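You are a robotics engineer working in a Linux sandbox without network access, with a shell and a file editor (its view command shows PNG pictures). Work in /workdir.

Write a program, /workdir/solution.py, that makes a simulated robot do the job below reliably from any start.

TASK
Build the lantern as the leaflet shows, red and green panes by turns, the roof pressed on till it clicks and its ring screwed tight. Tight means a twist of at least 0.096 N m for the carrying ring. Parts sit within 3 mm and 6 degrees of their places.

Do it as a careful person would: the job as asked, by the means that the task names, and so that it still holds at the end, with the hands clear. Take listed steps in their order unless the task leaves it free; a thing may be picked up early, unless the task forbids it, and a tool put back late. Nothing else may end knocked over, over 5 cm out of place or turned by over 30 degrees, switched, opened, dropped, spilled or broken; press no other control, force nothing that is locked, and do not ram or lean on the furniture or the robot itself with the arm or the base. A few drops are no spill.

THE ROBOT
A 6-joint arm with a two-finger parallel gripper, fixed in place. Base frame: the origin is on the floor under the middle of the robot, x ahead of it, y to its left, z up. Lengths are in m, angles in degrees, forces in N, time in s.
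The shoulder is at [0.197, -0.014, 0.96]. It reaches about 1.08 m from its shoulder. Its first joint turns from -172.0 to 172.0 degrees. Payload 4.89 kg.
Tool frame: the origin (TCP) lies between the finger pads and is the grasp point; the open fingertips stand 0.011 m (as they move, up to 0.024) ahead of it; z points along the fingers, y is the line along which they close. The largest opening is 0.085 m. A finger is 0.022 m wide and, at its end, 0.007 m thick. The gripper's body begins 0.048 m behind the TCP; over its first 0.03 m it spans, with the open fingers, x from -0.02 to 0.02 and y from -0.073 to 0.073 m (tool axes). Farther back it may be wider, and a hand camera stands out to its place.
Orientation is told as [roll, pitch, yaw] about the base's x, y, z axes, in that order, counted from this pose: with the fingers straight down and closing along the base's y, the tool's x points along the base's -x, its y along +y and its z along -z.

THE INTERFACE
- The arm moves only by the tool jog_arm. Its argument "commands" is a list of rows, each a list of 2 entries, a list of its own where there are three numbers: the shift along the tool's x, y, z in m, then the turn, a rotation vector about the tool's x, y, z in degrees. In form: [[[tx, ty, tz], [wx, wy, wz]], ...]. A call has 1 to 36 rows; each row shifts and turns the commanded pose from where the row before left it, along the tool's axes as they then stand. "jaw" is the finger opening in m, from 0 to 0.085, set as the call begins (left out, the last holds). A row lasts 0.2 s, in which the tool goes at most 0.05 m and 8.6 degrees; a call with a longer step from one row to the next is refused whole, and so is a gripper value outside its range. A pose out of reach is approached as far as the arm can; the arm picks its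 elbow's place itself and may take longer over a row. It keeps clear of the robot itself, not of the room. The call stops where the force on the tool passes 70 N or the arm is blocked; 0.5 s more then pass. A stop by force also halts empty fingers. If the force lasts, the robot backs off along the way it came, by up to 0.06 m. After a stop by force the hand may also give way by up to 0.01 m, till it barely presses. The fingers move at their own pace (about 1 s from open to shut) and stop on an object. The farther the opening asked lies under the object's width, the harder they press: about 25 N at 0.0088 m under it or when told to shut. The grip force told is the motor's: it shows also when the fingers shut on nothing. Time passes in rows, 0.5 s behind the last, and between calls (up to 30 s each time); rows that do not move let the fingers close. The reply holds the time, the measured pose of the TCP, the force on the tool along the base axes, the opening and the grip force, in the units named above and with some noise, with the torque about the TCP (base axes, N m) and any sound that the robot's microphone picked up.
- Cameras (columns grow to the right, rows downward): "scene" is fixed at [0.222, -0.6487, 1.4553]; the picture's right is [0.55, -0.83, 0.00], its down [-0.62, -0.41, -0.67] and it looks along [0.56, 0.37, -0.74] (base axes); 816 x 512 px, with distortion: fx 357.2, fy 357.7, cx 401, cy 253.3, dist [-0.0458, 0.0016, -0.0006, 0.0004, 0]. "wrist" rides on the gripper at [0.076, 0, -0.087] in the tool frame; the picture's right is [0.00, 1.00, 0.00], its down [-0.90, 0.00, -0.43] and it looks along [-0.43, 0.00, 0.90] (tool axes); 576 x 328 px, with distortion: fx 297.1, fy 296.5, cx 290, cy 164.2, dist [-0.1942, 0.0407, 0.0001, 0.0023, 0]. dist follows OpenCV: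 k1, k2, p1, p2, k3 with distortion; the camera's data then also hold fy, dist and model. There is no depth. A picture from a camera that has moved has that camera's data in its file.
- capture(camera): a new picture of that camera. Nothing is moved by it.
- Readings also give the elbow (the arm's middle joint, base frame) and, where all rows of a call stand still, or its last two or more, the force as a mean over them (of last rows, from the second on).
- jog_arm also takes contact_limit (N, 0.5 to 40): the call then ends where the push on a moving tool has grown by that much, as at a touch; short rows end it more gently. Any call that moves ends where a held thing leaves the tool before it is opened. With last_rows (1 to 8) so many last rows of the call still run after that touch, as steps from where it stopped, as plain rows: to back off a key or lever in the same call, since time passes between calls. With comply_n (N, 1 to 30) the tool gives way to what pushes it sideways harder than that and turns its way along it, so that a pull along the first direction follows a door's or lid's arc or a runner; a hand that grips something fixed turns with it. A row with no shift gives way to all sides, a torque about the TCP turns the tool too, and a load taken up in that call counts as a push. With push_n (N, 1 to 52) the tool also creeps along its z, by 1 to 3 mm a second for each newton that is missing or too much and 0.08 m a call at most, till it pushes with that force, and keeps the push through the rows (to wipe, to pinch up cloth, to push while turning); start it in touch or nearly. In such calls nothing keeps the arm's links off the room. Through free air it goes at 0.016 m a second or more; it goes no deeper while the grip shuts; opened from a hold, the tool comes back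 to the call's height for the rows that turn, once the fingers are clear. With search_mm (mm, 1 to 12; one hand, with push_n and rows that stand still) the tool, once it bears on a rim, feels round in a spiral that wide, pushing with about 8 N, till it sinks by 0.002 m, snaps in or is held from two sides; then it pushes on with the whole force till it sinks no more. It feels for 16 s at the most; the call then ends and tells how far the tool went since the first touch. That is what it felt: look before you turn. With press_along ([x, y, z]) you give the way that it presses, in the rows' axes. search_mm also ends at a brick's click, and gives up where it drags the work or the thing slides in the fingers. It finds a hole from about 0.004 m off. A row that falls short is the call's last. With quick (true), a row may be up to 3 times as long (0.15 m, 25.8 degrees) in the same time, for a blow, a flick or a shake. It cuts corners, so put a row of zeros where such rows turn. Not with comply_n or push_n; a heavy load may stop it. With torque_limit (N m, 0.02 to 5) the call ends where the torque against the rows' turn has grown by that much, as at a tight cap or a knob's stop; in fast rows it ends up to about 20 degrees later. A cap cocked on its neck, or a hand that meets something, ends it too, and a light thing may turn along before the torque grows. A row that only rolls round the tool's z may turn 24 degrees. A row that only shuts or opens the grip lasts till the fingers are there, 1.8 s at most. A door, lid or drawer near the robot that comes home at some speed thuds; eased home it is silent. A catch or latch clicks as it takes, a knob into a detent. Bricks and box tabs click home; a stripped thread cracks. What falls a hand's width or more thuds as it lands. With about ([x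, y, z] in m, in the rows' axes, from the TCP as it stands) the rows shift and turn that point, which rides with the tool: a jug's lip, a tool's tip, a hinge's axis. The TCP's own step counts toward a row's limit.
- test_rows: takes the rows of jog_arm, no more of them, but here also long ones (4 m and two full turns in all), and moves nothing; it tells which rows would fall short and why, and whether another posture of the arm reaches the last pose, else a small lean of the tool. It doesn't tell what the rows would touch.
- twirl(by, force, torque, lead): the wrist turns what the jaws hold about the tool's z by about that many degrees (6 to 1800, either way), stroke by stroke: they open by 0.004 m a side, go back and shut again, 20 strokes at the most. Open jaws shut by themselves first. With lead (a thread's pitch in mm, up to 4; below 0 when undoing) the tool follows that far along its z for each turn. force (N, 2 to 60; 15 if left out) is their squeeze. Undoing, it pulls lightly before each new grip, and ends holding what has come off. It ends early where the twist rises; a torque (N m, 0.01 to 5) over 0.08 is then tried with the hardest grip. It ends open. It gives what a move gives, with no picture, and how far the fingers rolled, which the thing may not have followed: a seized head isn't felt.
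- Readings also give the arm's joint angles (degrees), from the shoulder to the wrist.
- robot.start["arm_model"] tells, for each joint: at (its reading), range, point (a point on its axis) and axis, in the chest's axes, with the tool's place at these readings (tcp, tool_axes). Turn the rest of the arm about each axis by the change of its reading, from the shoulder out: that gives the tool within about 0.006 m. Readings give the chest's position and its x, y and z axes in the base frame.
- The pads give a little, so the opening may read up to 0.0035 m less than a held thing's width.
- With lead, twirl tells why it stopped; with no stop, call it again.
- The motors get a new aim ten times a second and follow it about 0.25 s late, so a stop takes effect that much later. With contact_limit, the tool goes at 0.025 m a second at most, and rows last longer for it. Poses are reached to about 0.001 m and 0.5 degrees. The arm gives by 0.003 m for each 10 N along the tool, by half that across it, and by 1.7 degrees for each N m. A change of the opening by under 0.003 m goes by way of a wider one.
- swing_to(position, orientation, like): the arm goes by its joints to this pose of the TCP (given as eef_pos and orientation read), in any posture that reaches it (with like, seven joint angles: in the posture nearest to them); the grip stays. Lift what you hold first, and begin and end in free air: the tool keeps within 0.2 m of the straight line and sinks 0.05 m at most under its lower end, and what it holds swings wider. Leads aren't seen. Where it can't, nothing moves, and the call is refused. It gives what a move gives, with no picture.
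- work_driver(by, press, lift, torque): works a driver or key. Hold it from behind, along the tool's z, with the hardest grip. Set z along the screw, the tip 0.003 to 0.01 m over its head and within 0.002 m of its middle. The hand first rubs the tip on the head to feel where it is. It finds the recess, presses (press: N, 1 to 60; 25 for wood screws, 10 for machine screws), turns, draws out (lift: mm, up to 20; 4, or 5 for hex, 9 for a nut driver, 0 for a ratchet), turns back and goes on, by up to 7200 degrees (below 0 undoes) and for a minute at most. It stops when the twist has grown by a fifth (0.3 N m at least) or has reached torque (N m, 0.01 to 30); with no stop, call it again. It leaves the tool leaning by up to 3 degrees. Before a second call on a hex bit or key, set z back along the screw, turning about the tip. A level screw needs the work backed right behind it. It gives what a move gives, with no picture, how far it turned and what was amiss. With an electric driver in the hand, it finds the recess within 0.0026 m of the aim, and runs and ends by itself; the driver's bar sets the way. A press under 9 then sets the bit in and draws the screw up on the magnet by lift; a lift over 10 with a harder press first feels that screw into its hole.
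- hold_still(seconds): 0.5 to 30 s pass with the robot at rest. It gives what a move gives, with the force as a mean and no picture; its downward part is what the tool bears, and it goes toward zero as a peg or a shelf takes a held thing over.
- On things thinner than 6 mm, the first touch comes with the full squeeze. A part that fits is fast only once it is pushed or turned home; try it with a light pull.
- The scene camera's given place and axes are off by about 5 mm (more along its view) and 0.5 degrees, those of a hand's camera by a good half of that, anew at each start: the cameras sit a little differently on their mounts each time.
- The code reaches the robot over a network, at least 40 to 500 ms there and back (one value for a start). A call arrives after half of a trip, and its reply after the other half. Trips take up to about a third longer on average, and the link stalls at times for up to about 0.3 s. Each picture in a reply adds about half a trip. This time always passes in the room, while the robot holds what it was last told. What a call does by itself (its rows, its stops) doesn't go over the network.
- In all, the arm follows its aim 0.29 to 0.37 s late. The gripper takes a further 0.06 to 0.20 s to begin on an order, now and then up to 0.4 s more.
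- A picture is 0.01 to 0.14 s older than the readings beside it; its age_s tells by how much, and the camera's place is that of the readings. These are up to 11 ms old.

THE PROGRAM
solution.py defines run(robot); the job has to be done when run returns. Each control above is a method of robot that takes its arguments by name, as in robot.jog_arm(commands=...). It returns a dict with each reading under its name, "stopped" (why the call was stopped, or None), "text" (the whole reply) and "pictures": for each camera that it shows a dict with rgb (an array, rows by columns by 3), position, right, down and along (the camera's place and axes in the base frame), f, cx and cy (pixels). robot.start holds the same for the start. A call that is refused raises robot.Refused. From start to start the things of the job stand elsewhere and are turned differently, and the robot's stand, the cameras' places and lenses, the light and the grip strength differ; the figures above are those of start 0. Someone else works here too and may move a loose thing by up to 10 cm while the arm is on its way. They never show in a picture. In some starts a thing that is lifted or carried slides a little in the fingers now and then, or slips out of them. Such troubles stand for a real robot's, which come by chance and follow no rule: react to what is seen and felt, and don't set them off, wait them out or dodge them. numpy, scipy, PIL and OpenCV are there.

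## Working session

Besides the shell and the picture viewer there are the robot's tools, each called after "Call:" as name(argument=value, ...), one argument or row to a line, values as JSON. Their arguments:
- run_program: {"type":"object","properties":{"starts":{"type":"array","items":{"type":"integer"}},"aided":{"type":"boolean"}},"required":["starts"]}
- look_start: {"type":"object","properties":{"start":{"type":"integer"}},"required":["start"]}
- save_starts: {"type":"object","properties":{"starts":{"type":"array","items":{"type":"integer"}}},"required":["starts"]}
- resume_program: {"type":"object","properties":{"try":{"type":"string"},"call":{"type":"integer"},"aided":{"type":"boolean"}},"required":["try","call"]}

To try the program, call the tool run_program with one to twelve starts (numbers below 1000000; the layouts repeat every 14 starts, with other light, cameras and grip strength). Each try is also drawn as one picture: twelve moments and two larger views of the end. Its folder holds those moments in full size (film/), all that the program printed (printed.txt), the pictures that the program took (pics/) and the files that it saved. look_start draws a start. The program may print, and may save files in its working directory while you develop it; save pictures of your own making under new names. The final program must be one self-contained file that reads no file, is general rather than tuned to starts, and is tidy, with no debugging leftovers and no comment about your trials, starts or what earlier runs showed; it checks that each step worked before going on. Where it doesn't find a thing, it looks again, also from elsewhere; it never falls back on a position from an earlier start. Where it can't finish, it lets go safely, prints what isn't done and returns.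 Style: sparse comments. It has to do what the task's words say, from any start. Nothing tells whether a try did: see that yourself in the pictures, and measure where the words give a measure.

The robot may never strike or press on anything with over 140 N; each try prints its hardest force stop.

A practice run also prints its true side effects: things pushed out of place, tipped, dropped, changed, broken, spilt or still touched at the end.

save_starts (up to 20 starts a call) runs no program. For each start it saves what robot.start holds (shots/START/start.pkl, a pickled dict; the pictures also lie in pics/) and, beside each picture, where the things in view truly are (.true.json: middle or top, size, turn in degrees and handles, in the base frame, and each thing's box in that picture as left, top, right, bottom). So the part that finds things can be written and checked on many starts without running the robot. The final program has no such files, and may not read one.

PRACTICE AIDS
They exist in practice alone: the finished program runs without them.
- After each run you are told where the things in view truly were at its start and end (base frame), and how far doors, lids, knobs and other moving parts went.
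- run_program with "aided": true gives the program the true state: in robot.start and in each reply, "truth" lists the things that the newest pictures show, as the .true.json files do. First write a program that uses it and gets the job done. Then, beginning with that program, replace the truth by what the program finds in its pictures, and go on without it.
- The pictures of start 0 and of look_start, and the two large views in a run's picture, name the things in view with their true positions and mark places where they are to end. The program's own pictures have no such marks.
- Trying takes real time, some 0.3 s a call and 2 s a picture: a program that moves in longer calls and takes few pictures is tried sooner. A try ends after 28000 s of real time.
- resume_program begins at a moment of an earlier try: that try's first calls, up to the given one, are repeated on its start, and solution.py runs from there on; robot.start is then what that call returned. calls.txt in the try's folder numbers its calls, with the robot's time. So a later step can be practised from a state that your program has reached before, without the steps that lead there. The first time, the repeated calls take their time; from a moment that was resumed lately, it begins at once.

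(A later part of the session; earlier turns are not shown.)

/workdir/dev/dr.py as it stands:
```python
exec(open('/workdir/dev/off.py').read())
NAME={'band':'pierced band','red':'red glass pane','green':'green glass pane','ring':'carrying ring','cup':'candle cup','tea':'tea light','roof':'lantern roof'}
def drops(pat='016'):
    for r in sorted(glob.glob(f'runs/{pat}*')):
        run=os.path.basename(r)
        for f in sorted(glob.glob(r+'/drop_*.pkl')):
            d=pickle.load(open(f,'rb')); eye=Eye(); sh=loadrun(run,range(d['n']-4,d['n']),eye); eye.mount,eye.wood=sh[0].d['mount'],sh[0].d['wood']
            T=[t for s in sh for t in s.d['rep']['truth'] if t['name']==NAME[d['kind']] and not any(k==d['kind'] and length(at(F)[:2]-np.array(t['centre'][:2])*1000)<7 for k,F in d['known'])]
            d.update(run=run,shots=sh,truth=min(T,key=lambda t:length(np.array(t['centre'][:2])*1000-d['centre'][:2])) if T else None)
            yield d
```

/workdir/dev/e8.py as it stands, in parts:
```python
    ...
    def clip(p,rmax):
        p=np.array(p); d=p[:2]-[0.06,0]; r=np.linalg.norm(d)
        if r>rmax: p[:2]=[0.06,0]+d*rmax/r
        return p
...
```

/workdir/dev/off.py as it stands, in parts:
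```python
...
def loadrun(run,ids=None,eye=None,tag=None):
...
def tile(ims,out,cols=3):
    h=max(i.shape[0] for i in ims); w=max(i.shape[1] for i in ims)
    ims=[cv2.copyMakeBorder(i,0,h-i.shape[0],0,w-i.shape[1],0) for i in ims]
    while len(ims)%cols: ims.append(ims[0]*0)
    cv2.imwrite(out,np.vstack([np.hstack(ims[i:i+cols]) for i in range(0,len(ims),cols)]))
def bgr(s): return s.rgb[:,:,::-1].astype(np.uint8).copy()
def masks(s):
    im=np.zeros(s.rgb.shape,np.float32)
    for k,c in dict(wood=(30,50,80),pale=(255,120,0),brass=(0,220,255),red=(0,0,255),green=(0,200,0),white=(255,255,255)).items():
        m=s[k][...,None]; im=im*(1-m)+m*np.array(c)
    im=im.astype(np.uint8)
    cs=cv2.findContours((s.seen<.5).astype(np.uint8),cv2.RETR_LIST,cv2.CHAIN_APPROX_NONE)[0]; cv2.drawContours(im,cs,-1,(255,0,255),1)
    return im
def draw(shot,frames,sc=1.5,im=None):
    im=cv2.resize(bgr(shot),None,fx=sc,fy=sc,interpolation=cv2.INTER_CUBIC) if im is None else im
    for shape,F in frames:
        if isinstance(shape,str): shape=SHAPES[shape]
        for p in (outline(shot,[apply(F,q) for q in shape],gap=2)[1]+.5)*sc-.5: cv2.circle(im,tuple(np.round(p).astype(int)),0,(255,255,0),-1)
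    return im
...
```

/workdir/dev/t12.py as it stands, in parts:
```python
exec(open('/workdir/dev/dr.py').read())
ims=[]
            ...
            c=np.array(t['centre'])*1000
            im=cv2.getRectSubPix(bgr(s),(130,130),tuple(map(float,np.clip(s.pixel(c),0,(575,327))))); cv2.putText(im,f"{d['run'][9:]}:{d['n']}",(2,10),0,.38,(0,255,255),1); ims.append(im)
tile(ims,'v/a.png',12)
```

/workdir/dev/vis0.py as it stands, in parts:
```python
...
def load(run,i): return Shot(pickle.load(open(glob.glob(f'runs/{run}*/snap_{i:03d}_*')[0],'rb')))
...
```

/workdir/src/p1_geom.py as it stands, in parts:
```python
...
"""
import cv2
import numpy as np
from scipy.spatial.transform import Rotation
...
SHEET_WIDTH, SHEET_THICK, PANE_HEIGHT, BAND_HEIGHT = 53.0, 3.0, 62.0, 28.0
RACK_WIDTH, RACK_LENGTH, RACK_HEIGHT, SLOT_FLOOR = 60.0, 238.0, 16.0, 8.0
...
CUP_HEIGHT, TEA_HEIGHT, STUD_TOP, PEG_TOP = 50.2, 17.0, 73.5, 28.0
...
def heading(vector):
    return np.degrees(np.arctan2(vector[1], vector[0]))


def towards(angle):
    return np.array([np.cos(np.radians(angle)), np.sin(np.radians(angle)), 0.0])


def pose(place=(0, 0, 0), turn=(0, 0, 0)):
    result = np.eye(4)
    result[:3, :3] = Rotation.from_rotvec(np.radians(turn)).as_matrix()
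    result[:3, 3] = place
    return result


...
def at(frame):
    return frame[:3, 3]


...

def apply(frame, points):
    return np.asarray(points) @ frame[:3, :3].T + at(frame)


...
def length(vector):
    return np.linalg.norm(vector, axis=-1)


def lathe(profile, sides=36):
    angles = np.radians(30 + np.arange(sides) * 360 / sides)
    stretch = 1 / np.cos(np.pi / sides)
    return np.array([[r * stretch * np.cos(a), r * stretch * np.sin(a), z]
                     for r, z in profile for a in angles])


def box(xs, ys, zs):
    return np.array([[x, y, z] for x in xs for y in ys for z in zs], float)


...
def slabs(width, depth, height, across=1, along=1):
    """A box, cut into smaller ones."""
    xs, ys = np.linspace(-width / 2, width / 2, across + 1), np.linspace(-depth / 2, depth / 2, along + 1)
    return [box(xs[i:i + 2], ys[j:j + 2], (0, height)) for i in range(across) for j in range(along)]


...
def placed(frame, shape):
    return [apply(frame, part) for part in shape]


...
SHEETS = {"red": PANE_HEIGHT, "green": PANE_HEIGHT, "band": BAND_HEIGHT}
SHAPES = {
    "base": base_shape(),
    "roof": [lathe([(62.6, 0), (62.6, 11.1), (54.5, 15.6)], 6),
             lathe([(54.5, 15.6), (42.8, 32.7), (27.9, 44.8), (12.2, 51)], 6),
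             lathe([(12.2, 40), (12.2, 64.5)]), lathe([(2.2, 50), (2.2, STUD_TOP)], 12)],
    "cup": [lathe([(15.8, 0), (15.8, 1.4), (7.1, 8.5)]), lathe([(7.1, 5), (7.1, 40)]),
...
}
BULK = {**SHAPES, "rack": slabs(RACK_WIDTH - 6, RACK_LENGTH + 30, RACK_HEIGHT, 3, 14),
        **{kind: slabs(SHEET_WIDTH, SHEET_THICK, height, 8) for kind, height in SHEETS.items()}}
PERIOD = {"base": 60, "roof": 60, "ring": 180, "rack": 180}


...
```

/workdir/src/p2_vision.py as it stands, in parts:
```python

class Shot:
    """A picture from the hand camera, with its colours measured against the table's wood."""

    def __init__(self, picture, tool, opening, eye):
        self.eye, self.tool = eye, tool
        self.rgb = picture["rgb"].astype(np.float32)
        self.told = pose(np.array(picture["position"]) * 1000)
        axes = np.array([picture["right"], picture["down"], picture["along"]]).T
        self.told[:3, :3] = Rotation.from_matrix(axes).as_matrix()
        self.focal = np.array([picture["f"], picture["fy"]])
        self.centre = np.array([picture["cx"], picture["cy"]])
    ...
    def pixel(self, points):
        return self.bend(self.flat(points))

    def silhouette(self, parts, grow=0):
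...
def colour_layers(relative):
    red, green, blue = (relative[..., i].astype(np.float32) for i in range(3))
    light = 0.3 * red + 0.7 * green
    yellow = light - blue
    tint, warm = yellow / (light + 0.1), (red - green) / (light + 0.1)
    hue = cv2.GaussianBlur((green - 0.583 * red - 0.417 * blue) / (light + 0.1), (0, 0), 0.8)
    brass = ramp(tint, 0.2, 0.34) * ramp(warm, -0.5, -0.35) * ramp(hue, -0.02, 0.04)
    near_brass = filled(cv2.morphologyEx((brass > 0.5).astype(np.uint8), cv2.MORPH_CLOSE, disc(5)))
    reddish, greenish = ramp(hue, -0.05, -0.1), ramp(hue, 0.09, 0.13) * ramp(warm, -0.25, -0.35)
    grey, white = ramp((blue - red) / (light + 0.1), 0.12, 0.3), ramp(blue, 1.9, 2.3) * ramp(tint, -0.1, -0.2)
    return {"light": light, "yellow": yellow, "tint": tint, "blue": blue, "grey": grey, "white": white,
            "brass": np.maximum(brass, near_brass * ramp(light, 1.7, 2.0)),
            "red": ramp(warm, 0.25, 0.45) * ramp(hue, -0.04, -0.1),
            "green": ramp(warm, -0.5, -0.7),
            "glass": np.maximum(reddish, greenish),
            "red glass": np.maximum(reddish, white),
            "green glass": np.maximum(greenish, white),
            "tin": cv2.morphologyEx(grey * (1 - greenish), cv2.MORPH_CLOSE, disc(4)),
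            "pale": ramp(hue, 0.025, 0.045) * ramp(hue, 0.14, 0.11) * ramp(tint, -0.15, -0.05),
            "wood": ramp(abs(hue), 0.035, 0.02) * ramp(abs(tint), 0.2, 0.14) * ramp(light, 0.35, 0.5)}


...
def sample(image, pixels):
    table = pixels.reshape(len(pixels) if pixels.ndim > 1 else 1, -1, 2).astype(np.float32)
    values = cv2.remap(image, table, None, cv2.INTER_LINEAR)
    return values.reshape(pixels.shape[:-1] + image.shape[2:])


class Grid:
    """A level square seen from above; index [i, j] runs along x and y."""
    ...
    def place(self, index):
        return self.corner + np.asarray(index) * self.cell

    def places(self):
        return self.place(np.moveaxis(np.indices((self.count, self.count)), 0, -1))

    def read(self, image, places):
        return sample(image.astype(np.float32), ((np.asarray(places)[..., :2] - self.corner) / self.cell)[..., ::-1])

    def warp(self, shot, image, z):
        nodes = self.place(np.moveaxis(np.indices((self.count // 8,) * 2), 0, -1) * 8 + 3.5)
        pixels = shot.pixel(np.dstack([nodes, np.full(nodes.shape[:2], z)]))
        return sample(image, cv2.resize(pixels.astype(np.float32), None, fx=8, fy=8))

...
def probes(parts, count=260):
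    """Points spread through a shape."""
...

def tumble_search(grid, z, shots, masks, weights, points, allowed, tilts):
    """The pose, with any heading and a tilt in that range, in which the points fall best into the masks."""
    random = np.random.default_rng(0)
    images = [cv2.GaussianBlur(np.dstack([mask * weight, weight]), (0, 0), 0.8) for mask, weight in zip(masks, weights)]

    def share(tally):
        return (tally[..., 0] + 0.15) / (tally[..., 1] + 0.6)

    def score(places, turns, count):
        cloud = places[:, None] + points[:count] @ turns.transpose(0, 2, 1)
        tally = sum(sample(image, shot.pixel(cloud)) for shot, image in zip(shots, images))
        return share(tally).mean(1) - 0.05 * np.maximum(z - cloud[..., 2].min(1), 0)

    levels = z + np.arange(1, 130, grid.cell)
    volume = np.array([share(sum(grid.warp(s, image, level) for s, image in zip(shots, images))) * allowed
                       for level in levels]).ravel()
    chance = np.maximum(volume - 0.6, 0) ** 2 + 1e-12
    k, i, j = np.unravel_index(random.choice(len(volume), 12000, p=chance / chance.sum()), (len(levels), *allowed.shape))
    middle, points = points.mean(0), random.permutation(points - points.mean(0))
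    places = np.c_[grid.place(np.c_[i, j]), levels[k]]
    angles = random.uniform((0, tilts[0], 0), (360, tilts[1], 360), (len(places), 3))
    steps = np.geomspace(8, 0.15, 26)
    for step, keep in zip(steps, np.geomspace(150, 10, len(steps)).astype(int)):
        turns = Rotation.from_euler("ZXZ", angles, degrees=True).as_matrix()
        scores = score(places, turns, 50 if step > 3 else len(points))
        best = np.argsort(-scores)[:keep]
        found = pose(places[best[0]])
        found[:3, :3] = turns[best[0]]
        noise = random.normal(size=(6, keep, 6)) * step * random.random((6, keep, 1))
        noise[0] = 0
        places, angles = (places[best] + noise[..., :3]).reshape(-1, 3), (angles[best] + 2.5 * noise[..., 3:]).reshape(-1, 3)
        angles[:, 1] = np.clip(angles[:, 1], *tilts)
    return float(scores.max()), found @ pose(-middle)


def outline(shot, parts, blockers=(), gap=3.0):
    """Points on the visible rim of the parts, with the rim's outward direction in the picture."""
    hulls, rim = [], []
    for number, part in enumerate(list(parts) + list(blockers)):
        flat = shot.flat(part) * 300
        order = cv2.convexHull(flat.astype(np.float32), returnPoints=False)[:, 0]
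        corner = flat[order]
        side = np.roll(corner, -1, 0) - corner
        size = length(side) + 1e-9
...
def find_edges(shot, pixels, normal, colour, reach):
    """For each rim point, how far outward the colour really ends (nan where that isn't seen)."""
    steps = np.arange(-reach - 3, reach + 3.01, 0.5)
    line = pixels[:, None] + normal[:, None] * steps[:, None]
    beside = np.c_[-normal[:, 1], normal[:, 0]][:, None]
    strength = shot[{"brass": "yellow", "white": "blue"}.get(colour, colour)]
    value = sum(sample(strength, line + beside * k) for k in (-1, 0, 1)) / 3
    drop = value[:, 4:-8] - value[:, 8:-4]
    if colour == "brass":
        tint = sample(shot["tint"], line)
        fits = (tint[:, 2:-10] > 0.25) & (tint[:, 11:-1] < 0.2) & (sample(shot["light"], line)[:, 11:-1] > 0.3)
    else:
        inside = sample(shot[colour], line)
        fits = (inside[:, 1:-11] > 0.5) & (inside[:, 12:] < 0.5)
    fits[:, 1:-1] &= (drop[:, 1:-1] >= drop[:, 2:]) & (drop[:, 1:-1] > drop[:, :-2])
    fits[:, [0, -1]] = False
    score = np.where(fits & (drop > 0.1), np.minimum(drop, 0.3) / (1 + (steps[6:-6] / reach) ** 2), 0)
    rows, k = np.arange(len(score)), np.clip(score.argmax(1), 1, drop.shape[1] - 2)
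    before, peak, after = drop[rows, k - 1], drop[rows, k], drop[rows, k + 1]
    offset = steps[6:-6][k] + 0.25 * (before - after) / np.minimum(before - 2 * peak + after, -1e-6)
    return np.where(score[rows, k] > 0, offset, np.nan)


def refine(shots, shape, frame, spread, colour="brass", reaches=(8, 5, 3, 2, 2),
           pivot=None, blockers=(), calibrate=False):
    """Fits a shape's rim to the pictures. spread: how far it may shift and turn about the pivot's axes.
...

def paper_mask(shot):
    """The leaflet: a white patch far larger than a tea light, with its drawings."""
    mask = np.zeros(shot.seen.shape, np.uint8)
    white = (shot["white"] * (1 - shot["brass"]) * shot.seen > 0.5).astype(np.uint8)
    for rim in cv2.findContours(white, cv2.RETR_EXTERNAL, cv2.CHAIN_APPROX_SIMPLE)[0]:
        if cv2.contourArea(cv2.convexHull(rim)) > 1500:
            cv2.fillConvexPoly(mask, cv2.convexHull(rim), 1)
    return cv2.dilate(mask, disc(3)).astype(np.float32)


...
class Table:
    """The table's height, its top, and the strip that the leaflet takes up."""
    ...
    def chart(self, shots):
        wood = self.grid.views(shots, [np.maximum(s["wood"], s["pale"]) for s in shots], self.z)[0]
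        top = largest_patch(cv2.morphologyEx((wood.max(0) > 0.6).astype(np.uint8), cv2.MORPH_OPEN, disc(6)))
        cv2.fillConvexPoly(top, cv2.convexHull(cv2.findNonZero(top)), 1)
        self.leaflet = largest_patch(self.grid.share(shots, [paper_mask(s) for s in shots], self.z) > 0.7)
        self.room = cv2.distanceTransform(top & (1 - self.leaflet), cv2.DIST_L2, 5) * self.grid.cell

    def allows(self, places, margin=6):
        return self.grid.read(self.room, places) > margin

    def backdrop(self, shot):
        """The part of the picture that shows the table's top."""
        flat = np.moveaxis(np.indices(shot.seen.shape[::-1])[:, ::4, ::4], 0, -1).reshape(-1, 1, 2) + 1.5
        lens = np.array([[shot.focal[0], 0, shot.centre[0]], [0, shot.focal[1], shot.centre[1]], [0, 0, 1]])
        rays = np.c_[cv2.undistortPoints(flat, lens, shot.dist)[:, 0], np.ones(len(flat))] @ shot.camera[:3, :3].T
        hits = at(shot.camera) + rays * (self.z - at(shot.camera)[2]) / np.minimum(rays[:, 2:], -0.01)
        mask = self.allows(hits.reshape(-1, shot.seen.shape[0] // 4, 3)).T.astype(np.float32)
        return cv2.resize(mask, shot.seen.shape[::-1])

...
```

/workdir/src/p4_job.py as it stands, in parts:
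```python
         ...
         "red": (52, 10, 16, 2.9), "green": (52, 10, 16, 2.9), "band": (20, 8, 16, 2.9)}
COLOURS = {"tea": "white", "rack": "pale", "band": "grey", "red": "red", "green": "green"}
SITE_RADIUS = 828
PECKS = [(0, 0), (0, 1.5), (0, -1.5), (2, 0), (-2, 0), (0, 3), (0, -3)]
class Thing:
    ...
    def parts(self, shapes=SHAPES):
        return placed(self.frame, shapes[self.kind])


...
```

View /workdir/v/a.png

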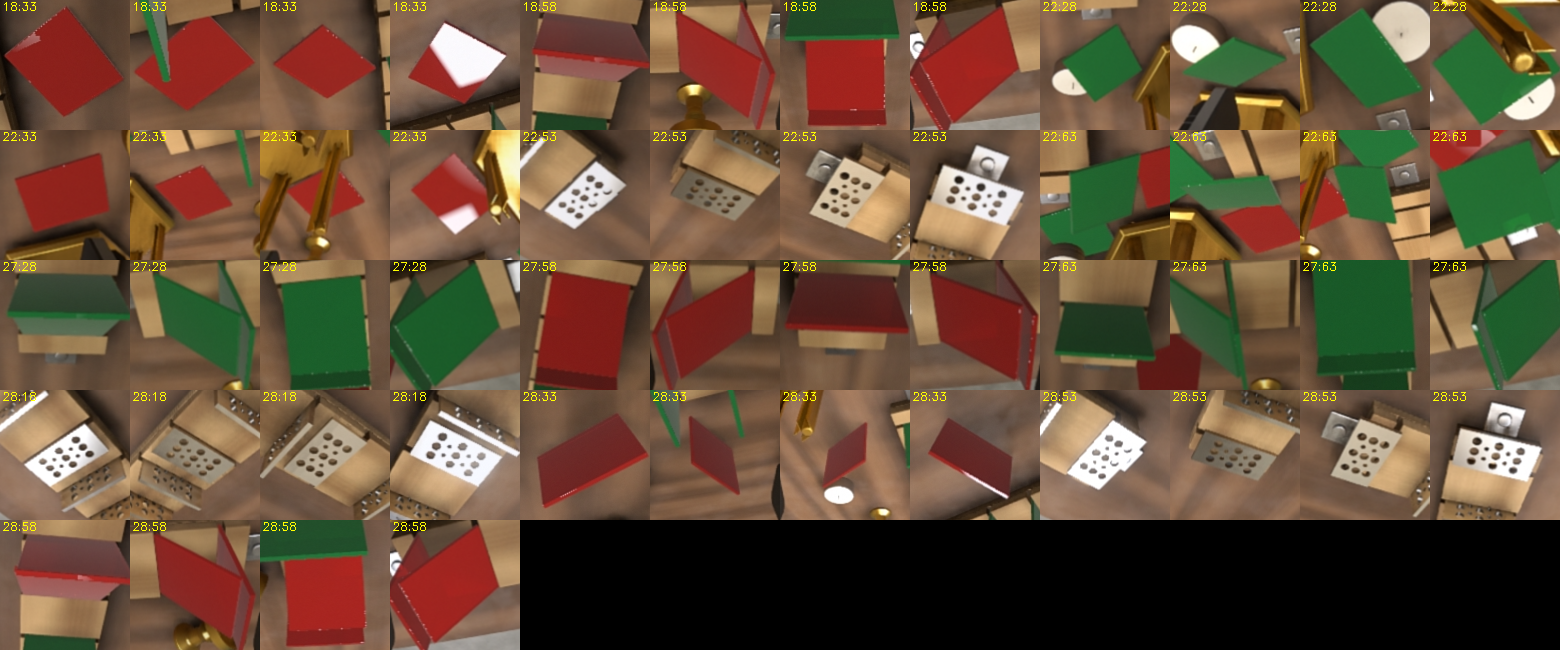

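```bash
cd /workdir && python3 - <<'E'
import re
p=open('src/p1_geom.py').read()
p=p.replace('''BULK = {**SHAPES, "rack": slabs(RACK_WIDTH - 6, RACK_LENGTH + 30, RACK_HEIGHT, 3, 14),
        **{kind: slabs(SHEET_WIDTH, SHEET_THICK, height, 8) for kind, height in SHEETS.items()}}
PERIOD = {"base": 60, "roof": 60, "ring": 180, "rack": 180}
''','''RACK_TABS = [box((-13, 13), (side * 116, side * 146), (0, 8)) for side in (1, -1)]
PERIOD = {"base": 60, "roof": 60, "ring": 180, "rack": 180}

# The same things as the hand has to keep clear of them.
BULK = {**SHAPES, "rack": slabs(RACK_WIDTH - 6, RACK_LENGTH + 30, RACK_HEIGHT - 3, 3, 14),
        "tea": [lathe([(19, 0), (19, TEA_HEIGHT)])],
        **{kind: slabs(SHEET_WIDTH, SHEET_THICK, height, 8) for kind, height in SHEETS.items()}}
''')
p=p.replace('''def apply(frame, points):''','''def tilt_of(frame):
    return np.degrees(np.arccos(np.clip(frame[2, 2], -1, 1)))


def tipped(frame, pivot, tilt):
    """The pose, turned about that point by the shortest way to that tilt."""
    axis = towards(heading(frame[:3, 2]) + 90)
    return pose(pivot, axis * (tilt - tilt_of(frame))) @ pose(-pivot) @ frame


def apply(frame, points):''')
open('src/p1_geom.py','w').write(p)

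p=open('src/p2_vision.py').read()
a=p.index('    strength = shot[{"brass"'); b=p.index('    fits[:, 1:-1] &=')
p=p[:a]+'''    strength = shot[EDGE_LAYERS.get(colour, colour)]
    value = sum(sample(strength, line + beside * k) for k in (-1, 0, 1)) / 3
    drop, inside = value[:, 4:-8] - value[:, 8:-4], sample(shot[colour], line)
    if colour == "brass":
        tint = sample(shot["tint"], line)
        fits = (tint[:, 2:-10] > 0.25) & (tint[:, 11:-1] < 0.2) & (sample(shot["light"], line)[:, 11:-1] > 0.3)
    elif drop.ndim == 3:
        drop = 0.6 * length(drop)
        fits = inside[:, 2:-10] > 0.5
    else:
        fits = (inside[:, 1:-11] > 0.5) & (inside[:, 12:] < 0.5)
'''+p[b:]
p=p.replace('''

class Shot:''','''

# The layer in which each kind of thing shows: where it stands as it was laid out, and however it lies.
COLOURS = {"tea": "white", "rack": "pale", "band": "grey", "red": "red", "green": "green",
           **dict.fromkeys(("base", "roof", "cup", "ring"), "brass")}
FALLEN_COLOURS = {**COLOURS, "band": "tin", "red": "red glass", "green": "green glass"}
EDGE_LAYERS = {"brass": "yellow", "white": "blue", **dict.fromkeys(("tin", "red glass", "green glass"), "tones")}


class Shot:''',1)
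p=p.replace('''    return {"light": light, "yellow": yellow, "tint": tint, "blue": blue, "grey": grey, "white": white,
''','''    return {"light": light, "yellow": yellow, "tint": tint, "blue": blue, "grey": grey, "white": white,
            "tones": np.log(relative + 0.15).astype(np.float32),
''')
p=p.replace("self.allows(hits.reshape(-1, shot.seen.shape[0] // 4, 3)).T","self.allows(hits.reshape(-1, shot.seen.shape[0] // 4, 3), 14).T")
p+='''

def looks(kind):
    """How a fallen part may show: the shape to fit, points in its colour, the greatest tilt."""
    if kind == "tea":
        return [(SHAPES[kind], lathe([(18, TEA_HEIGHT), (10, TEA_HEIGHT)], 24), 0)]
    if kind not in SHEETS:
        return [(SHAPES[kind], probes(SHAPES[kind], 200), 30 if kind == "roof" else 180)]
    half, height = SHEET_WIDTH / 2, SHEETS[kind]
    face = box(np.linspace(1 - half, half - 1, 14), [0], np.linspace(1, height - 1, int(height / 4) + 1))
    rim = (abs(face[:, 0]) > half - 1.5) | (abs(face[:, 2] - height / 2) > height / 2 - 1.5)
    whole = (SHAPES[kind], np.vstack([face[rim], face[rim], face[~rim][::3]]), 180)
    if kind != "band":
        return [whole]
    # A standing band mirrors the wood; only its top edge shines.
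    edge = box(np.linspace(0.5 - half, half - 0.5, 27), (-0.6, 0.6), [height])
    return [whole, ([box((-half, half), (-1.5, 1.5), (height - 0.01, height))], edge, 0)]


def locate(kind, shots, table, grid, known):
    """Finds a part in any attitude among the known things (kind, parts). Returns how plain it is and its pose."""
    colour = FALLEN_COLOURS[kind]
    alike = [part for other, parts in known for part in parts
             if FALLEN_COLOURS.get(other) == colour or (other in ("tea", "tabs") and colour != "brass")]
    others = [part for other, parts in known for part in parts if other != "rack"]
    shots = [copy(shot) for shot in shots]
    for shot in shots:
        hidden = np.maximum(shot.silhouette(alike, 3), shot.silhouette(others, 1) * (1 - shot[colour]))
        shot.seen = shot.seen * table.backdrop(shot) * (1 - hidden)
    results = []
    for shape, points, tilt in looks(kind):
        floor = table.z + (0 if tilt else points[:, 2].min() - 1)
        share, frame = tumble_search(grid, floor, shots, colour, points, table.allows(grid.places()), tilt)
        spread = (6, 6, 6, 15 * (tilt > 0), 15 * (tilt > 0), 15)
        frame, support = refine(shots, shape, frame, spread, colour, (10, 7, 5, 3, 2, 2), frame @ pose(points.mean(0)))
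        results.append((share * np.sort(support)[-3:].mean(), frame))
        if DEBUG: print('   %.2f' % share, support.round(2), end=' ')
    return max(results, key=lambda result: result[0])
DEBUG = 0
'''
p=p.replace('def tumble_search(grid, z, shots, masks, weights, points, allowed, tilts):\n    """The pose, with any heading and a tilt in that range, in which the points fall best into the masks."""','def tumble_search(grid, z, shots, colour, points, allowed, tilt):\n    """The pose above z, with any heading and up to that tilt, in which the points fall best into the colour."""')
p=p.replace("images = [cv2.GaussianBlur(np.dstack([mask * weight, weight]), (0, 0), 0.8) for mask, weight in zip(masks, weights)]","images = [cv2.GaussianBlur(np.dstack([shot[colour] * shot.seen, shot.seen]), (0, 0), 0.8) for shot in shots]")
p=p.replace("random.uniform((0, tilts[0], 0), (360, tilts[1], 360), (len(places), 3))","random.random((len(places), 3)) * (360, tilt, 360)")
p=p.replace("np.clip(angles[:, 1], *tilts)","np.clip(angles[:, 1], 0, tilt)")
open('src/p2_vision.py','w').write(p)
p=open('src/p1_geom.py').read().replace('import cv2\n','from collections import namedtuple\nfrom copy import copy\nfrom functools import lru_cache\n\nimport cv2\n')
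open('src/p1_geom.py','w').write(p)
p=open('src/p4_job.py').read().replace('COLOURS = {"tea": "white", "rack": "pale", "band": "grey", "red": "red", "green": "green"}\n','')
open('src/p4_job.py','w').write(p)
E
cat > dev/t10.py <<'E'
exec(open('/workdir/dev/dr.py').read())
DEBUG=1
ims=[]; tables={}; prev={}
for d in drops():
    k=d['kind']; sh=d['shots']; t=d['truth']
    if len(sys.argv)>1 and k not in sys.argv[1:]: continue
    if d['run'] not in tables:
        ov=loadrun(d['run'],range(8)); ov[0].eye.mount=sh[0].eye.mount; tb=Table(ov); tb.z=d['z']; tb.chart(ov); tables[d['run']]=tb; prev[d['run']]=[]
    tb=tables[d['run']]
    t0=time.time(); known=[Thing(a,F) for a,F in d['known']]
    tr=[np.array(x['centre'])*1000 for x in json.load(open(f"shots/{int(d['run'][9:])%14}/pics/000_scene.true.json"))['things']]
    for o in known:
        if o.kind in SHEETS: o.frame[:2,3]=min(tr,key=lambda c:length(c[:2]-o.place[:2]))[:2]+.7
    known+=prev[d['run']]
    kn=[(o.kind,o.parts()) for o in known]+[('tabs',placed(o.frame,RACK_TABS)) for o in known if o.kind=='rack']
    print(d['run'][9:],d['n'],k,end='')
    sc,F=locate(k,sh,tb,Grid(d['centre'],140,2.5),kn)
    prev[d['run']].append(Thing(k,F))
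    H={'cup':50.2,'ring':48.5,'tea':17,'roof':73.5,**SHEETS}[k]; c=apply(F,(0,0,H/2)); tilt=np.degrees(np.arccos(min(abs(F[2,2]),1)))
    print('=> %.2f'%sc,'tilt %.0f'%tilt,*((t['tilt'],(c-np.array(t['centre'])*1000).round(1)) if t else (c.round(),)),'%.0fs'%(time.time()-t0))
    for i in (1,3):
        s=sh[i]; im=cv2.getRectSubPix(draw(s,[(k,F)],1),(110,110),tuple(map(float,np.clip(s.pixel(c),0,(575,327))))); cv2.putText(im,f"{d['run'][9:]}:{d['n']}",(2,10),0,.38,(0,255,255),1); ims.append(im)
tile(ims,'v/a.png',12)
E
python3 dev/t10.py
```

```text
18 18 band   0.53 [0.1  0.01 0.57 0.45]    0.77 [1.   0.88 0.95 1.  ] => 0.75 tilt 0 0 [-0.3  0.2  0.8] 1s
18 23 band   0.49 [0.03 0.03 0.27 0.89]    0.82 [1.   1.   0.98 1.  ] => 0.82 tilt 0 0 [-0.5 -0.3  0.7] 1s
18 28 green   0.64 [0.94 0.4  0.61 0.57] => 0.45 tilt 0 0 [-0.2 -0.1  0.5] 0s
18 33 red   0.89 [0.75 0.59 0.83 0.99] => 0.76 tilt 89 90 [-1.  -0.1  1.1] 0s
18 38 ring   0.84 [0.97 0.93 1.   0.92] => 0.81 tilt 0 [ 500. -614.  765.] 1s
18 43 cup   0.79 [0.91 0.86 0.84 0.52] => 0.69 tilt 0 0 [-0.7 -0.8  0.8] 0s
18 48 tea   0.77 [1.   0.98 1.   1.  ] => 0.77 tilt 0 0 [-0.1 -0.   1.2] 0s
18 53 band   0.65 [0.   0.45 0.   0.  ]    0.73 [0.91 0.88 0.98 0.93] => 0.69 tilt 0 0 [-0.3  0.1  0.9] 1s
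18 58 red   0.73 [0.49 0.52 0.44 0.63] => 0.40 tilt 34 45 [-3.1 -3.9  2.3] 0s
18 63 green   0.80 [0.82 0.46 0.65 0.94] => 0.65 tilt 0 0 [134.  -92.5  -6.8] 0s
18 68 roof   0.88 [0.73 0.85 0.66 0.73] => 0.67 tilt 0 0 [-0.5 -0.6  0.5] 0s
22 18 band   0.78 [0.   0.3  0.05 0.  ]    0.76 [0.   0.15 0.   0.  ] => 0.09 tilt 88 0 [142.1 -47.3  -9.9] 1s
22 23 band   0.72 [0. 0. 0. 0.]    0.82 [1.   1.   1.   0.71] => 0.82 tilt 0 0 [-0.4  0.4  0.3] 1s
22 28 green   0.82 [1.   1.   0.99 0.86] => 0.82 tilt 89 90 [-0.3 -0.3  0.8] 0s
22 33 red   0.89 [1.   0.93 0.87 0.61] => 0.83 tilt 89 90 [-0.2  0.1  0.6] 0s
22 38 ring   0.71 [0.59 0.95 0.57 0.67] => 0.53 tilt 89 [ 570. -510.  751.] 1s
22 43 cup   0.79 [0.86 0.87 0.83 0.44] => 0.67 tilt 0 0 [-0.2 -0.2  0.8] 1s
22 48 tea   0.84 [0.95 1.   1.   0.55] => 0.83 tilt 0 0 [-0.8  0.2  0.6] 0s
22 53 band   0.75 [0.72 0.11 0.35 0.21]    0.80 [0.29 0.5  0.26 0.34] => 0.32 tilt 35 90 [-0.5  2.3  2.5] 1s
22 58 red   0.78 [0.84 0.7  0.56 0.48] => 0.55 tilt 1 0 [-0.7 -0.2 -0.4] 0s
22 63 green   0.83 [0.75 0.77 0.62 0.72] => 0.62 tilt 86 94 [-1.  -0.3  1.9] 0s
22 68 roof   0.87 [0.71 0.75 0.71 0.6 ] => 0.63 tilt 0 0 [-0.9  0.1  0. ] 0s
27 18 band   0.77 [0.   0.   0.15 0.  ]    0.78 [0.98 0.8  0.98 0.51] => 0.72 tilt 0 0 [-0.2  0.2  0.3] 1s
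27 23 band   0.50 [0.06 0.01 0.85 0.93]    0.81 [0.98 0.96 0.98 0.85] => 0.79 tilt 0 0 [0.2 0.7 0.2] 1s
27 28 green   0.72 [0.46 0.71 0.53 0.34] => 0.41 tilt 46 45 [4.7 4.1 5.4] 0s
27 33 red   0.90 [0.75 0.7  0.78 0.57] => 0.67 tilt 1 0 [-1.5  0.4 -0.1] 0s
27 38 ring   0.85 [0.93 0.98 1.   0.91] => 0.82 tilt 0 [ 479. -573.  765.] 1s
27 43 cup   0.78 [0.88 0.81 0.87 0.45] => 0.67 tilt 0 0 [0.3 0.5 0.6] 0s
27 48 tea   0.83 [0.93 1.   1.   1.  ] => 0.83 tilt 0 0 [-0.   1.1  0.7] 0s
27 53 band   0.68 [0. 0. 0. 0.]    0.79 [1.   0.89 0.98 1.  ] => 0.78 tilt 0 0 [0.3 0.4 0.5] 1s
27 58 red   0.74 [0.65 0.39 0.05 0.55] => 0.39 tilt 52 45 [-1.6 -1.6  2. ] 0s
27 63 green   0.67 [0.   0.75 0.88 0.72] => 0.52 tilt 45 7 [-15.4 -14.9  -0.6] 0s
27 68 roof   0.88 [0.63 0.87 0.72 0.61] => 0.65 tilt 0 0 [0.1 0.3 0.1] 1s
28 18 band   0.84 [0.26 0.38 0.22 0.77]    0.82 [0.36 0.27 0.29 0.25] => 0.39 tilt 42 90 [-1.4 -6.8  8.6] 1s
28 23 band   0.80 [0.  0.  0.1 0. ]    0.82 [1.   1.   0.98 1.  ] => 0.82 tilt 0 0 [-0.2 -0.1  0.4] 1s
28 28 green   0.67 [1.   0.45 0.54 0.6 ] => 0.48 tilt 0 0 [-0.1 -0.1 -0.1] 0s
28 33 red   0.90 [0.99 0.9  0.98 0.81] => 0.86 tilt 90 90 [-0.8 -0.2  0.6] 0s
28 38 ring   0.85 [0.88 0.98 0.98 0.92] => 0.81 tilt 0 [ 529. -662.  765.] 0s
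28 43 cup   0.87 [0.54 0.74 0.55 0.47] => 0.53 tilt 79 80 [-0.3 -0.1  0.3] 0s
28 48 tea   0.77 [1. 1. 1. 1.] => 0.77 tilt 0 0 [-0.7 -0.4  0.7] 0s
28 53 band   0.75 [0.09 0.52 0.06 0.73]    0.80 [0.32 0.4  0.35 0.32] => 0.34 tilt 25 90 [ 1.1  1.6 -3.5] 1s
28 58 red   0.73 [0.65 0.63 0.92 1.  ] => 0.63 tilt 46 45 [ 0.3 -0.3  0.4] 0s
28 63 green   0.87 [0.99 0.86 1.   0.62] => 0.82 tilt 88 0 [100.1 -77.7 -35.3] 0s
28 68 roof   0.87 [0.78 0.97 0.73 0.7 ] => 0.72 tilt 0 0 [-0.2 -0.1  0.3] 0s
```

```bash
cd /workdir && cat > dev/t12.py <<'E'
exec(open('/workdir/dev/dr.py').read())
ims=[]
for d in drops():
    k=d['kind']; t=d['truth']
    if (d['run'][9:],d['n']) in (('22',53),('28',18),('28',53),('22',18)):
        ov=loadrun(d['run'],range(8)); ov[0].eye.mount=d['shots'][0].eye.mount; tb=Table(ov); tb.z=d['z']; tb.chart(ov)
        for s in d['shots']:
            c=np.array(t['centre'])*1000; px=tuple(map(float,np.clip(s.pixel(c),0,(575,327))))
            m=np.dstack([s['tin'],s['grey'],s['grey']*tb.backdrop(s)*s.seen]); m[...,2]=np.maximum(m[...,2],.3*(1-tb.backdrop(s)*s.seen))
            ims+=[cv2.resize(cv2.getRectSubPix(x,(100,100),px),None,fx=1.8,fy=1.8) for x in (bgr(s),(m*255).astype(np.uint8))]
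tile(ims,'v/a.png',8)
E
python3 dev/t12.py
```

```text
(no output)
```

View /workdir/v/a.png

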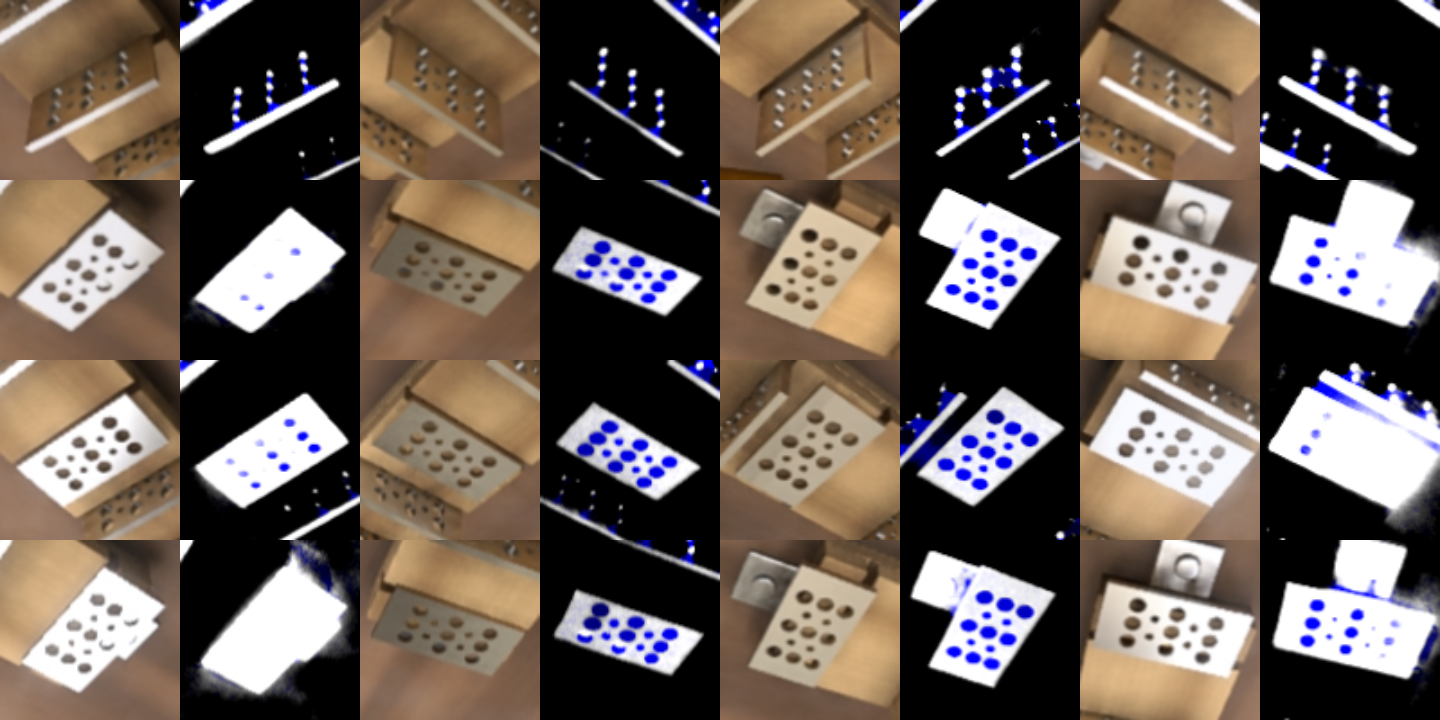

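```bash
cd /workdir && python3 - <<'E'
p=open('src/p2_vision.py').read()
a=p.index('def looks(kind):')
p=p[:a]+'''def top_edge(height):
    return [box((-SHEET_WIDTH / 2, SHEET_WIDTH / 2), (-1.5, 1.5), (height - 0.01, height))]


def looks(kind):
    """How a fallen part may show: its attitude (None for any), the shape to fit, points in its colour."""
    shape, upright = SHAPES[kind], np.eye(4)
    if kind == "tea":
        return [(upright, shape, lathe([(18, TEA_HEIGHT), (10, TEA_HEIGHT)], 24))]
    if kind not in SHEETS:
        return [(attitude, shape, probes(shape, 200)) for attitude in (upright, None)]
    half, height = SHEET_WIDTH / 2, SHEETS[kind]
    face = box(np.linspace(1 - half, half - 1, 14), [0], np.linspace(1, height - 1, int(height / 4) + 1))
    rim = (abs(face[:, 0]) > half - 1.5) | (abs(face[:, 2] - height / 2) > height / 2 - 1.5)
    face = np.vstack([face[rim], face[rim], face[~rim][::3]])
    flat, sideways = pose((0, 0, SHEET_THICK / 2), (90, 0, 0)), pose((0, 0, half), (0, 90, 0))
    if kind != "band":
        return [(attitude, shape, face) for attitude in (upright, flat, sideways, None)]
    # A standing band mirrors the wood; only its top edge shines.
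    edge = box(np.linspace(0.5 - half, half - 0.5, 27), (-0.6, 0.6), [height])
    return [(upright, top_edge(height), edge), (flat, shape, face), (None, shape, face)]


def masked(shots, colour, table, known):
    """The pictures without what the known things (kind, pose) hide, or show in that colour."""
    alike, others = [], []
    for kind, frame in known:
        shape = {"rack": RACK_TABS, "band": top_edge(BAND_HEIGHT)}.get(kind, SHAPES[kind])
        if FALLEN_COLOURS[kind] == colour or (kind in ("tea", "rack") and colour != "brass"):
            alike += placed(frame, shape)
        if kind != "rack":
            others += placed(frame, SHAPES[kind])
    shots = [copy(shot) for shot in shots]
    for shot in shots:
        hidden = np.maximum(shot.silhouette(alike, 3), shot.silhouette(others, 1) * (1 - shot[colour]))
        shot.seen = shot.seen * table.backdrop(shot) * (1 - hidden) * (1 - paper_mask(shot, 9000))
    return shots


def locate(kind, shots, table, grid, known):
    """Finds a part, however it lies, among the known things. Returns how plain it is, and its pose."""
    colour, results = FALLEN_COLOURS[kind], [(0.0, None)]
    shots = masked(shots, colour, table, known)
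    for attitude, shape, points in looks(kind):
        free, allowed = attitude is None, table.allows(grid.places())
        attitude = np.eye(4) if free else attitude
        for _ in range(3):
            share, frame = tumble_search(grid, table.z, shots, colour, apply(attitude, points), allowed, free)
            frame = frame @ attitude
            middle = apply(frame, points.mean(0))
            frame, support = refine(shots, shape, frame, (6, 6, 6, 15 * free, 15 * free, 15), colour,
                                    (10, 7, 5, 3, 2, 2), pose(middle))
            plain = share * np.sort(support)[-3:].mean() * (0.8 if free else 1)
            twin = any(other == kind and length(at(frame) - at(place)) < 8 and abs(frame[:3, 2] @ place[:3, 2]) > 0.97
                       for other, place in known)
            if DEBUG: print('%s%.2f/%.2f' % ('t' * twin, share, plain), end=' ')
            if not twin and np.vstack(placed(frame, SHAPES[kind]))[:, 2].min() > table.z - 4:
                results.append((plain, frame))
            if share < 0.5 or (plain > 0.3 and not twin):
                break
            allowed &= length(grid.places() - middle[:2]) > 30
        if DEBUG: print('|', end=' ')
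    return max(results, key=lambda result: result[0])
DEBUG = 0
'''
a=p.index('def tumble_search'); b=p.index('def outline')
p=p[:a]+'''def tumble_search(grid, z, shots, colour, points, allowed, tilting):
    """The pose above the table, turned any way and perhaps tilted, in which the points fall best into the colour."""
    random = np.random.default_rng(0)
    images = [cv2.GaussianBlur(np.dstack([shot[colour] * shot.seen, shot.seen]), (0, 0), 0.8) for shot in shots]
    floor = z + (0 if tilting else points[:, 2].min())
    middle, points = points.mean(0), random.permutation(points - points.mean(0))

    def share(tally):
        return (tally[..., 0] + 0.15) / (tally[..., 1] + 0.6)

    def score(places, turns, count):
        cloud = places[:, None] + points[:count] @ turns.transpose(0, 2, 1)
        tally = sum(sample(image, shot.pixel(cloud)) for shot, image in zip(shots, images))
        return share(tally).mean(1) - 0.05 * np.maximum(floor - cloud[..., 2].min(1), 0)

    levels = floor + np.arange(1, 130, grid.cell)
    volume = np.array([share(sum(grid.warp(shot, image, level) for shot, image in zip(shots, images))) * allowed
                       for level in levels])
    chance = np.maximum(volume.ravel() - 0.6, 0).astype(float) ** 2 + 1e-12
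    k, i, j = np.unravel_index(random.choice(volume.size, 12000, p=chance / chance.sum()), volume.shape)
    places, freedom = np.c_[grid.place(np.c_[i, j]), levels[k]], np.array([1, tilting, tilting])
    angles = random.random((len(places), 3)) * 360 * freedom
    steps = np.geomspace(8, 0.15, 26)
    for step, keep in zip(steps, np.geomspace(150, 10, len(steps)).astype(int)):
        turns = Rotation.from_euler("ZXZ", angles, degrees=True)
        scores = score(places, turns.as_matrix(), 50 if step > 3 else len(points))
        best = np.argsort(-scores)[:keep]
        found = pose(places[best[0]], turns[int(best[0])].as_rotvec(degrees=True))
        noise = random.normal(size=(6, keep, 6)) * step * random.random((6, keep, 1))
        noise[0] = 0
        places = (places[best] + noise[..., :3]).reshape(-1, 3)
        angles = (angles[best] + 2.5 * noise[..., 3:] * freedom).reshape(-1, 3)
    return float(scores.max()), found @ pose(-middle)


'''+p[b:]
p=p.replace('def paper_mask(shot):\n    """The leaflet: a white patch far larger than a tea light, with its drawings."""','def paper_mask(shot, least=1500):\n    """The leaflet: a white patch of at least so many pixels, with its drawings."""').replace('> 1500:','> least:')
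open('src/p2_vision.py','w').write(p)
p=open('dev/t10.py').read()
p=p.replace("kn=[(o.kind,o.parts()) for o in known]+[('tabs',placed(o.frame,RACK_TABS)) for o in known if o.kind=='rack']","kn=[(o.kind,o.frame) for o in known]").replace("k,end='')","k,end=' ')").replace("    prev[d","    if F is None: print('NONE'); continue\n    prev[d")
open('dev/t10.py','w').write(p)
E
python3 dev/t10.py
```

```text
18 18 band 0.77/0.75 | 0.31/0.01 | 0.60/0.17 0.50/0.18 0.47/0.17 | => 0.75 tilt 0 0 [-0.3  0.2  0.8] 2s
18 23 band 0.82/0.82 | 0.39/0.03 | 0.55/0.06 0.49/0.15 | => 0.82 tilt 0 0 [-0.5 -0.3  0.7] 1s
18 28 green 0.64/0.46 | 0.40/0.10 | 0.61/0.36 | 0.64/0.36 | => 0.46 tilt 0 0 [-0.2 -0.1  0.5] 1s
18 33 red 0.53/0.04 0.33/0.00 | 0.89/0.72 | 0.56/0.05 0.33/0.00 | 0.89/0.61 | => 0.72 tilt 90 90 [-0.5 -0.2  1.1] 2s
18 38 ring 0.84/0.82 | 0.84/0.65 | => 0.82 tilt 0 [ 500. -614.  765.] 1s
18 43 cup 0.79/0.68 | 0.79/0.55 | => 0.68 tilt 0 0 [-0.7 -0.8  0.8] 1s
18 48 tea 0.77/0.77 | => 0.77 tilt 0 0 [-0.1 -0.   1.1] 0s
18 53 band 0.73/0.69 | 0.39/0.00 | 0.57/0.01 0.63/0.00 0.54/0.06 | => 0.69 tilt 0 0 [-0.3  0.1  0.9] 2s
18 58 red 0.64/0.21 0.62/0.12 0.62/0.16 | 0.48/0.21 | 0.66/0.19 0.66/0.16 0.65/0.13 | 0.72/0.31 | => 0.31 tilt 34 45 [-3.1 -3.9  2.3] 3s
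18 63 green 0.80/0.64 | 0.50/0.06 | 0.71/0.27 0.68/0.26 0.47/0.16 | 0.80/0.52 | => 0.64 tilt 0 0 [134.  -92.4  -7.2] 2s
18 68 roof 0.87/0.68 | 0.88/0.54 | => 0.68 tilt 0 0 [-0.5 -0.6  0.5] 1s
22 18 band 0.76/0.04 0.78/0.77 | 0.61/0.05 0.61/0.03 0.57/0.03 | 0.79/0.06 0.78/0.06 0.78/0.05 | => 0.77 tilt 0 0 [-0.2  0.1  0.9] 3s
22 23 band 0.82/0.82 | 0.55/0.00 0.55/0.00 0.55/0.00 | 0.72/0.00 0.71/0.00 0.71/0.00 | => 0.82 tilt 0 0 [-0.4  0.4  0.3] 2s
22 28 green 0.65/0.06 0.66/0.04 0.65/0.12 | 0.67/0.31 | 0.69/0.07 0.69/0.08 0.69/0.07 | 0.81/0.64 | => 0.64 tilt 89 90 [-0.3 -0.3  0.8] 3s
22 33 red 0.65/0.00 0.60/0.04 0.64/0.00 | 0.89/0.83 | 0.68/0.00 0.62/0.05 0.68/0.00 | 0.89/0.66 | => 0.83 tilt 90 90 [-0.2  0.1  0.8] 3s
22 38 ring 0.51/0.08 0.47/0.04 | 0.61/0.13 0.61/0.29 0.43/0.02 | => 0.29 tilt 61 [ 580. -505.  754.] 2s
22 43 cup 0.79/0.68 | 0.79/0.54 | => 0.68 tilt 0 0 [-0.2 -0.2  0.8] 1s
22 48 tea 0.84/0.84 | => 0.84 tilt 0 0 [-0.8  0.1  0.6] 0s
22 53 band 0.78/0.29 0.60/0.04 0.46/0.03 | 0.77/0.65 | 0.76/0.26 0.60/0.02 0.53/0.03 | => 0.65 tilt 90 90 [-1.1  0.5  1.6] 2s
22 58 red 0.78/0.53 | 0.46/0.09 | 0.73/0.35 | 0.78/0.43 | => 0.53 tilt 0 0 [-0.7  0.1  0.1] 1s
22 63 green 0.73/0.11 0.73/0.14 0.74/0.11 | 0.70/0.26 0.70/0.23 0.65/0.09 | 0.77/0.18 0.77/0.18 0.77/0.18 | 0.83/0.31 | => 0.26 tilt 90 94 [ 0.7 -4.8  7.9] 4s
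22 68 roof 0.86/0.64 | 0.87/0.50 | => 0.64 tilt 0 0 [-0.7  0.3  0.1] 1s
27 18 band 0.78/0.72 | 0.52/0.00 0.52/0.00 0.52/0.00 | 0.75/0.04 0.69/0.03 0.51/0.25 | => 0.72 tilt 0 0 [-0.2  0.2  0.3] 2s
27 23 band 0.81/0.79 | 0.29/0.00 | 0.50/0.24 | => 0.79 tilt 0 0 [0.2 0.7 0.2] 1s
27 28 green 0.63/0.15 0.63/0.16 0.62/0.15 | 0.47/0.11 | 0.65/0.19 0.65/0.18 0.66/0.17 | 0.68/0.45 | => 0.45 tilt 46 45 [ 1.1  0.5 -0. ] 3s
27 33 red 0.90/0.70 | 0.48/0.09 | 0.77/0.31 | 0.90/0.54 | => 0.70 tilt 0 0 [-1.5  0.6 -0.1] 1s
27 38 ring 0.85/0.83 | 0.85/0.66 | => 0.83 tilt 0 [ 479. -573.  765.] 1s
27 43 cup 0.79/0.68 | 0.79/0.54 | => 0.68 tilt 0 0 [0.3 0.5 0.6] 1s
27 48 tea 0.83/0.83 | => 0.83 tilt 0 0 [-0.   1.1  0.7] 0s
27 53 band 0.79/0.78 | 0.48/0.00 | 0.68/0.00 0.63/0.02 0.69/0.00 | => 0.78 tilt 0 0 [0.3 0.4 0.5] 2s
27 58 red 0.66/0.09 0.66/0.09 0.64/0.20 | 0.53/0.26 0.52/0.12 0.52/0.13 | 0.69/0.24 0.68/0.24 0.69/0.24 | 0.70/0.42 | => 0.42 tilt 46 45 [ 0.2  0.1 -0. ] 4s
27 63 green 0.52/0.22 0.54/0.27 0.54/0.28 | 0.39/0.13 | 0.50/0.19 0.51/0.24 0.41/0.07 | 0.66/0.31 | => 0.31 tilt 48 7 [-14.3 -13.9  -1.2] 3s
27 68 roof 0.87/0.64 | 0.88/0.52 | => 0.64 tilt 0 0 [0.1 0.4 0.1] 1s
28 18 band 0.81/0.26 0.75/0.05 0.71/0.04 | 0.78/0.67 | 0.83/0.32 | => 0.67 tilt 90 90 [-1.2 -1.2  2.1] 2s
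28 23 band 0.82/0.82 | 0.72/0.57 | 0.79/0.02 0.78/0.30 | => 0.82 tilt 0 0 [-0.2 -0.1  0.4] 2s
28 28 green 0.66/0.45 | 0.41/0.10 | 0.64/0.40 | 0.67/0.37 | => 0.45 tilt 0 0 [-0.1 -0.1 -0.1] 2s
28 33 red 0.73/0.29 0.59/0.01 0.73/0.30 | 0.55/0.09 0.51/0.15 0.54/0.02 | 0.90/0.85 | 0.90/0.69 | => 0.85 tilt 90 90 [-0.8 -0.   0.6] 3s
28 38 ring 0.85/0.81 | 0.85/0.65 | => 0.81 tilt 0 [ 529. -662.  765.] 1s
28 43 cup 0.73/0.07 0.73/0.08 0.73/0.08 | 0.87/0.43 | => 0.43 tilt 79 80 [-0.3 -0.1  0.2] 2s
28 48 tea 0.77/0.77 | => 0.77 tilt 0 0 [-0.7 -0.3  0.7] 0s
28 53 band 0.78/0.28 0.74/0.10 0.50/0.05 | 0.76/0.57 | 0.76/0.27 0.76/0.09 0.76/0.10 | => 0.57 tilt 90 90 [-0.9 -0.7  2.4] 3s
28 58 red 0.64/0.15 0.59/0.07 0.62/0.20 | 0.71/0.58 | 0.65/0.18 0.60/0.09 0.65/0.18 | 0.72/0.29 0.66/0.37 | => 0.58 tilt 90 45 [ -45.1 -156.3  -36.4] 4s
28 63 green 0.62/0.06 0.61/0.01 0.61/0.04 | 0.87/0.65 | 0.65/0.09 0.64/0.08 0.64/0.02 | 0.89/0.65 | => 0.65 tilt 88 0 [100.  -77.8 -35.3] 3s
28 68 roof 0.87/0.71 | 0.87/0.57 | => 0.71 tilt 0 0 [-0.2 -0.1  0.3] 1s
```

```bash
cd /workdir && python3 - <<'E'
p=open('src/p2_vision.py').read()
a=p.index('def locate(')
p=p[:a]+'''def locate(kind, shots, table, grid, known):
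    """Finds a part, however it lies, among the known things. Returns how plain it is, and its pose."""
    colour, results = FALLEN_COLOURS[kind], [(0.0, None)]
    shots, random = masked(shots, colour, table, known), np.random.default_rng(0)
    for attitude, shape, points in looks(kind):
        free, allowed = attitude is None, table.allows(grid.places())
        attitude = np.eye(4) if free else attitude
        for _ in range(6 if free else 3):
            share, frame = tumble_search(grid, table.z, shots, colour, apply(attitude, points), allowed, free, random)
            middle = apply(frame @ attitude, points.mean(0))
            frame, support = refine(shots, shape, frame @ attitude, (6, 6, 6, 15 * free, 15 * free, 15), colour,
                                    (10, 7, 5, 3, 2, 2), pose(middle))
            twin = any(length(apply(place, points.mean(0)) - middle) < 8 for other, place in known if other == kind)
            sunk = np.vstack(placed(frame, SHAPES[kind]))[:, 2].min() < table.z - 4
            plain = 0 if twin or sunk else share * np.sort(support)[-3:].mean() * (0.8 if free else 1)
            if DEBUG: print('%s%.2f/%.2f' % ('t' * twin, share, plain), end=' ')
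            results.append((plain, frame))
            if share < 0.5 or plain > 0.45:
                break
            if plain < 0.15:
                allowed &= length(grid.places() - middle[:2]) > 25
        if DEBUG: print('|', end=' ')
    return max(results, key=lambda result: result[0])
DEBUG = 0
'''
p=p.replace('''def tumble_search(grid, z, shots, colour, points, allowed, tilting):''','''def tumble_search(grid, z, shots, colour, points, allowed, tilting, random):''').replace('''    random = np.random.default_rng(0)
    images =''','''    images =''')
open('src/p2_vision.py','w').write(p)
E
python3 dev/t10.py red green ring cup | sed 's/ [0-9t].*=>/ =>/' | cut -c1-90 | paste - - | column -t -s$'\t' | cut -c1-170
```

```text
bash: column: command not found
```

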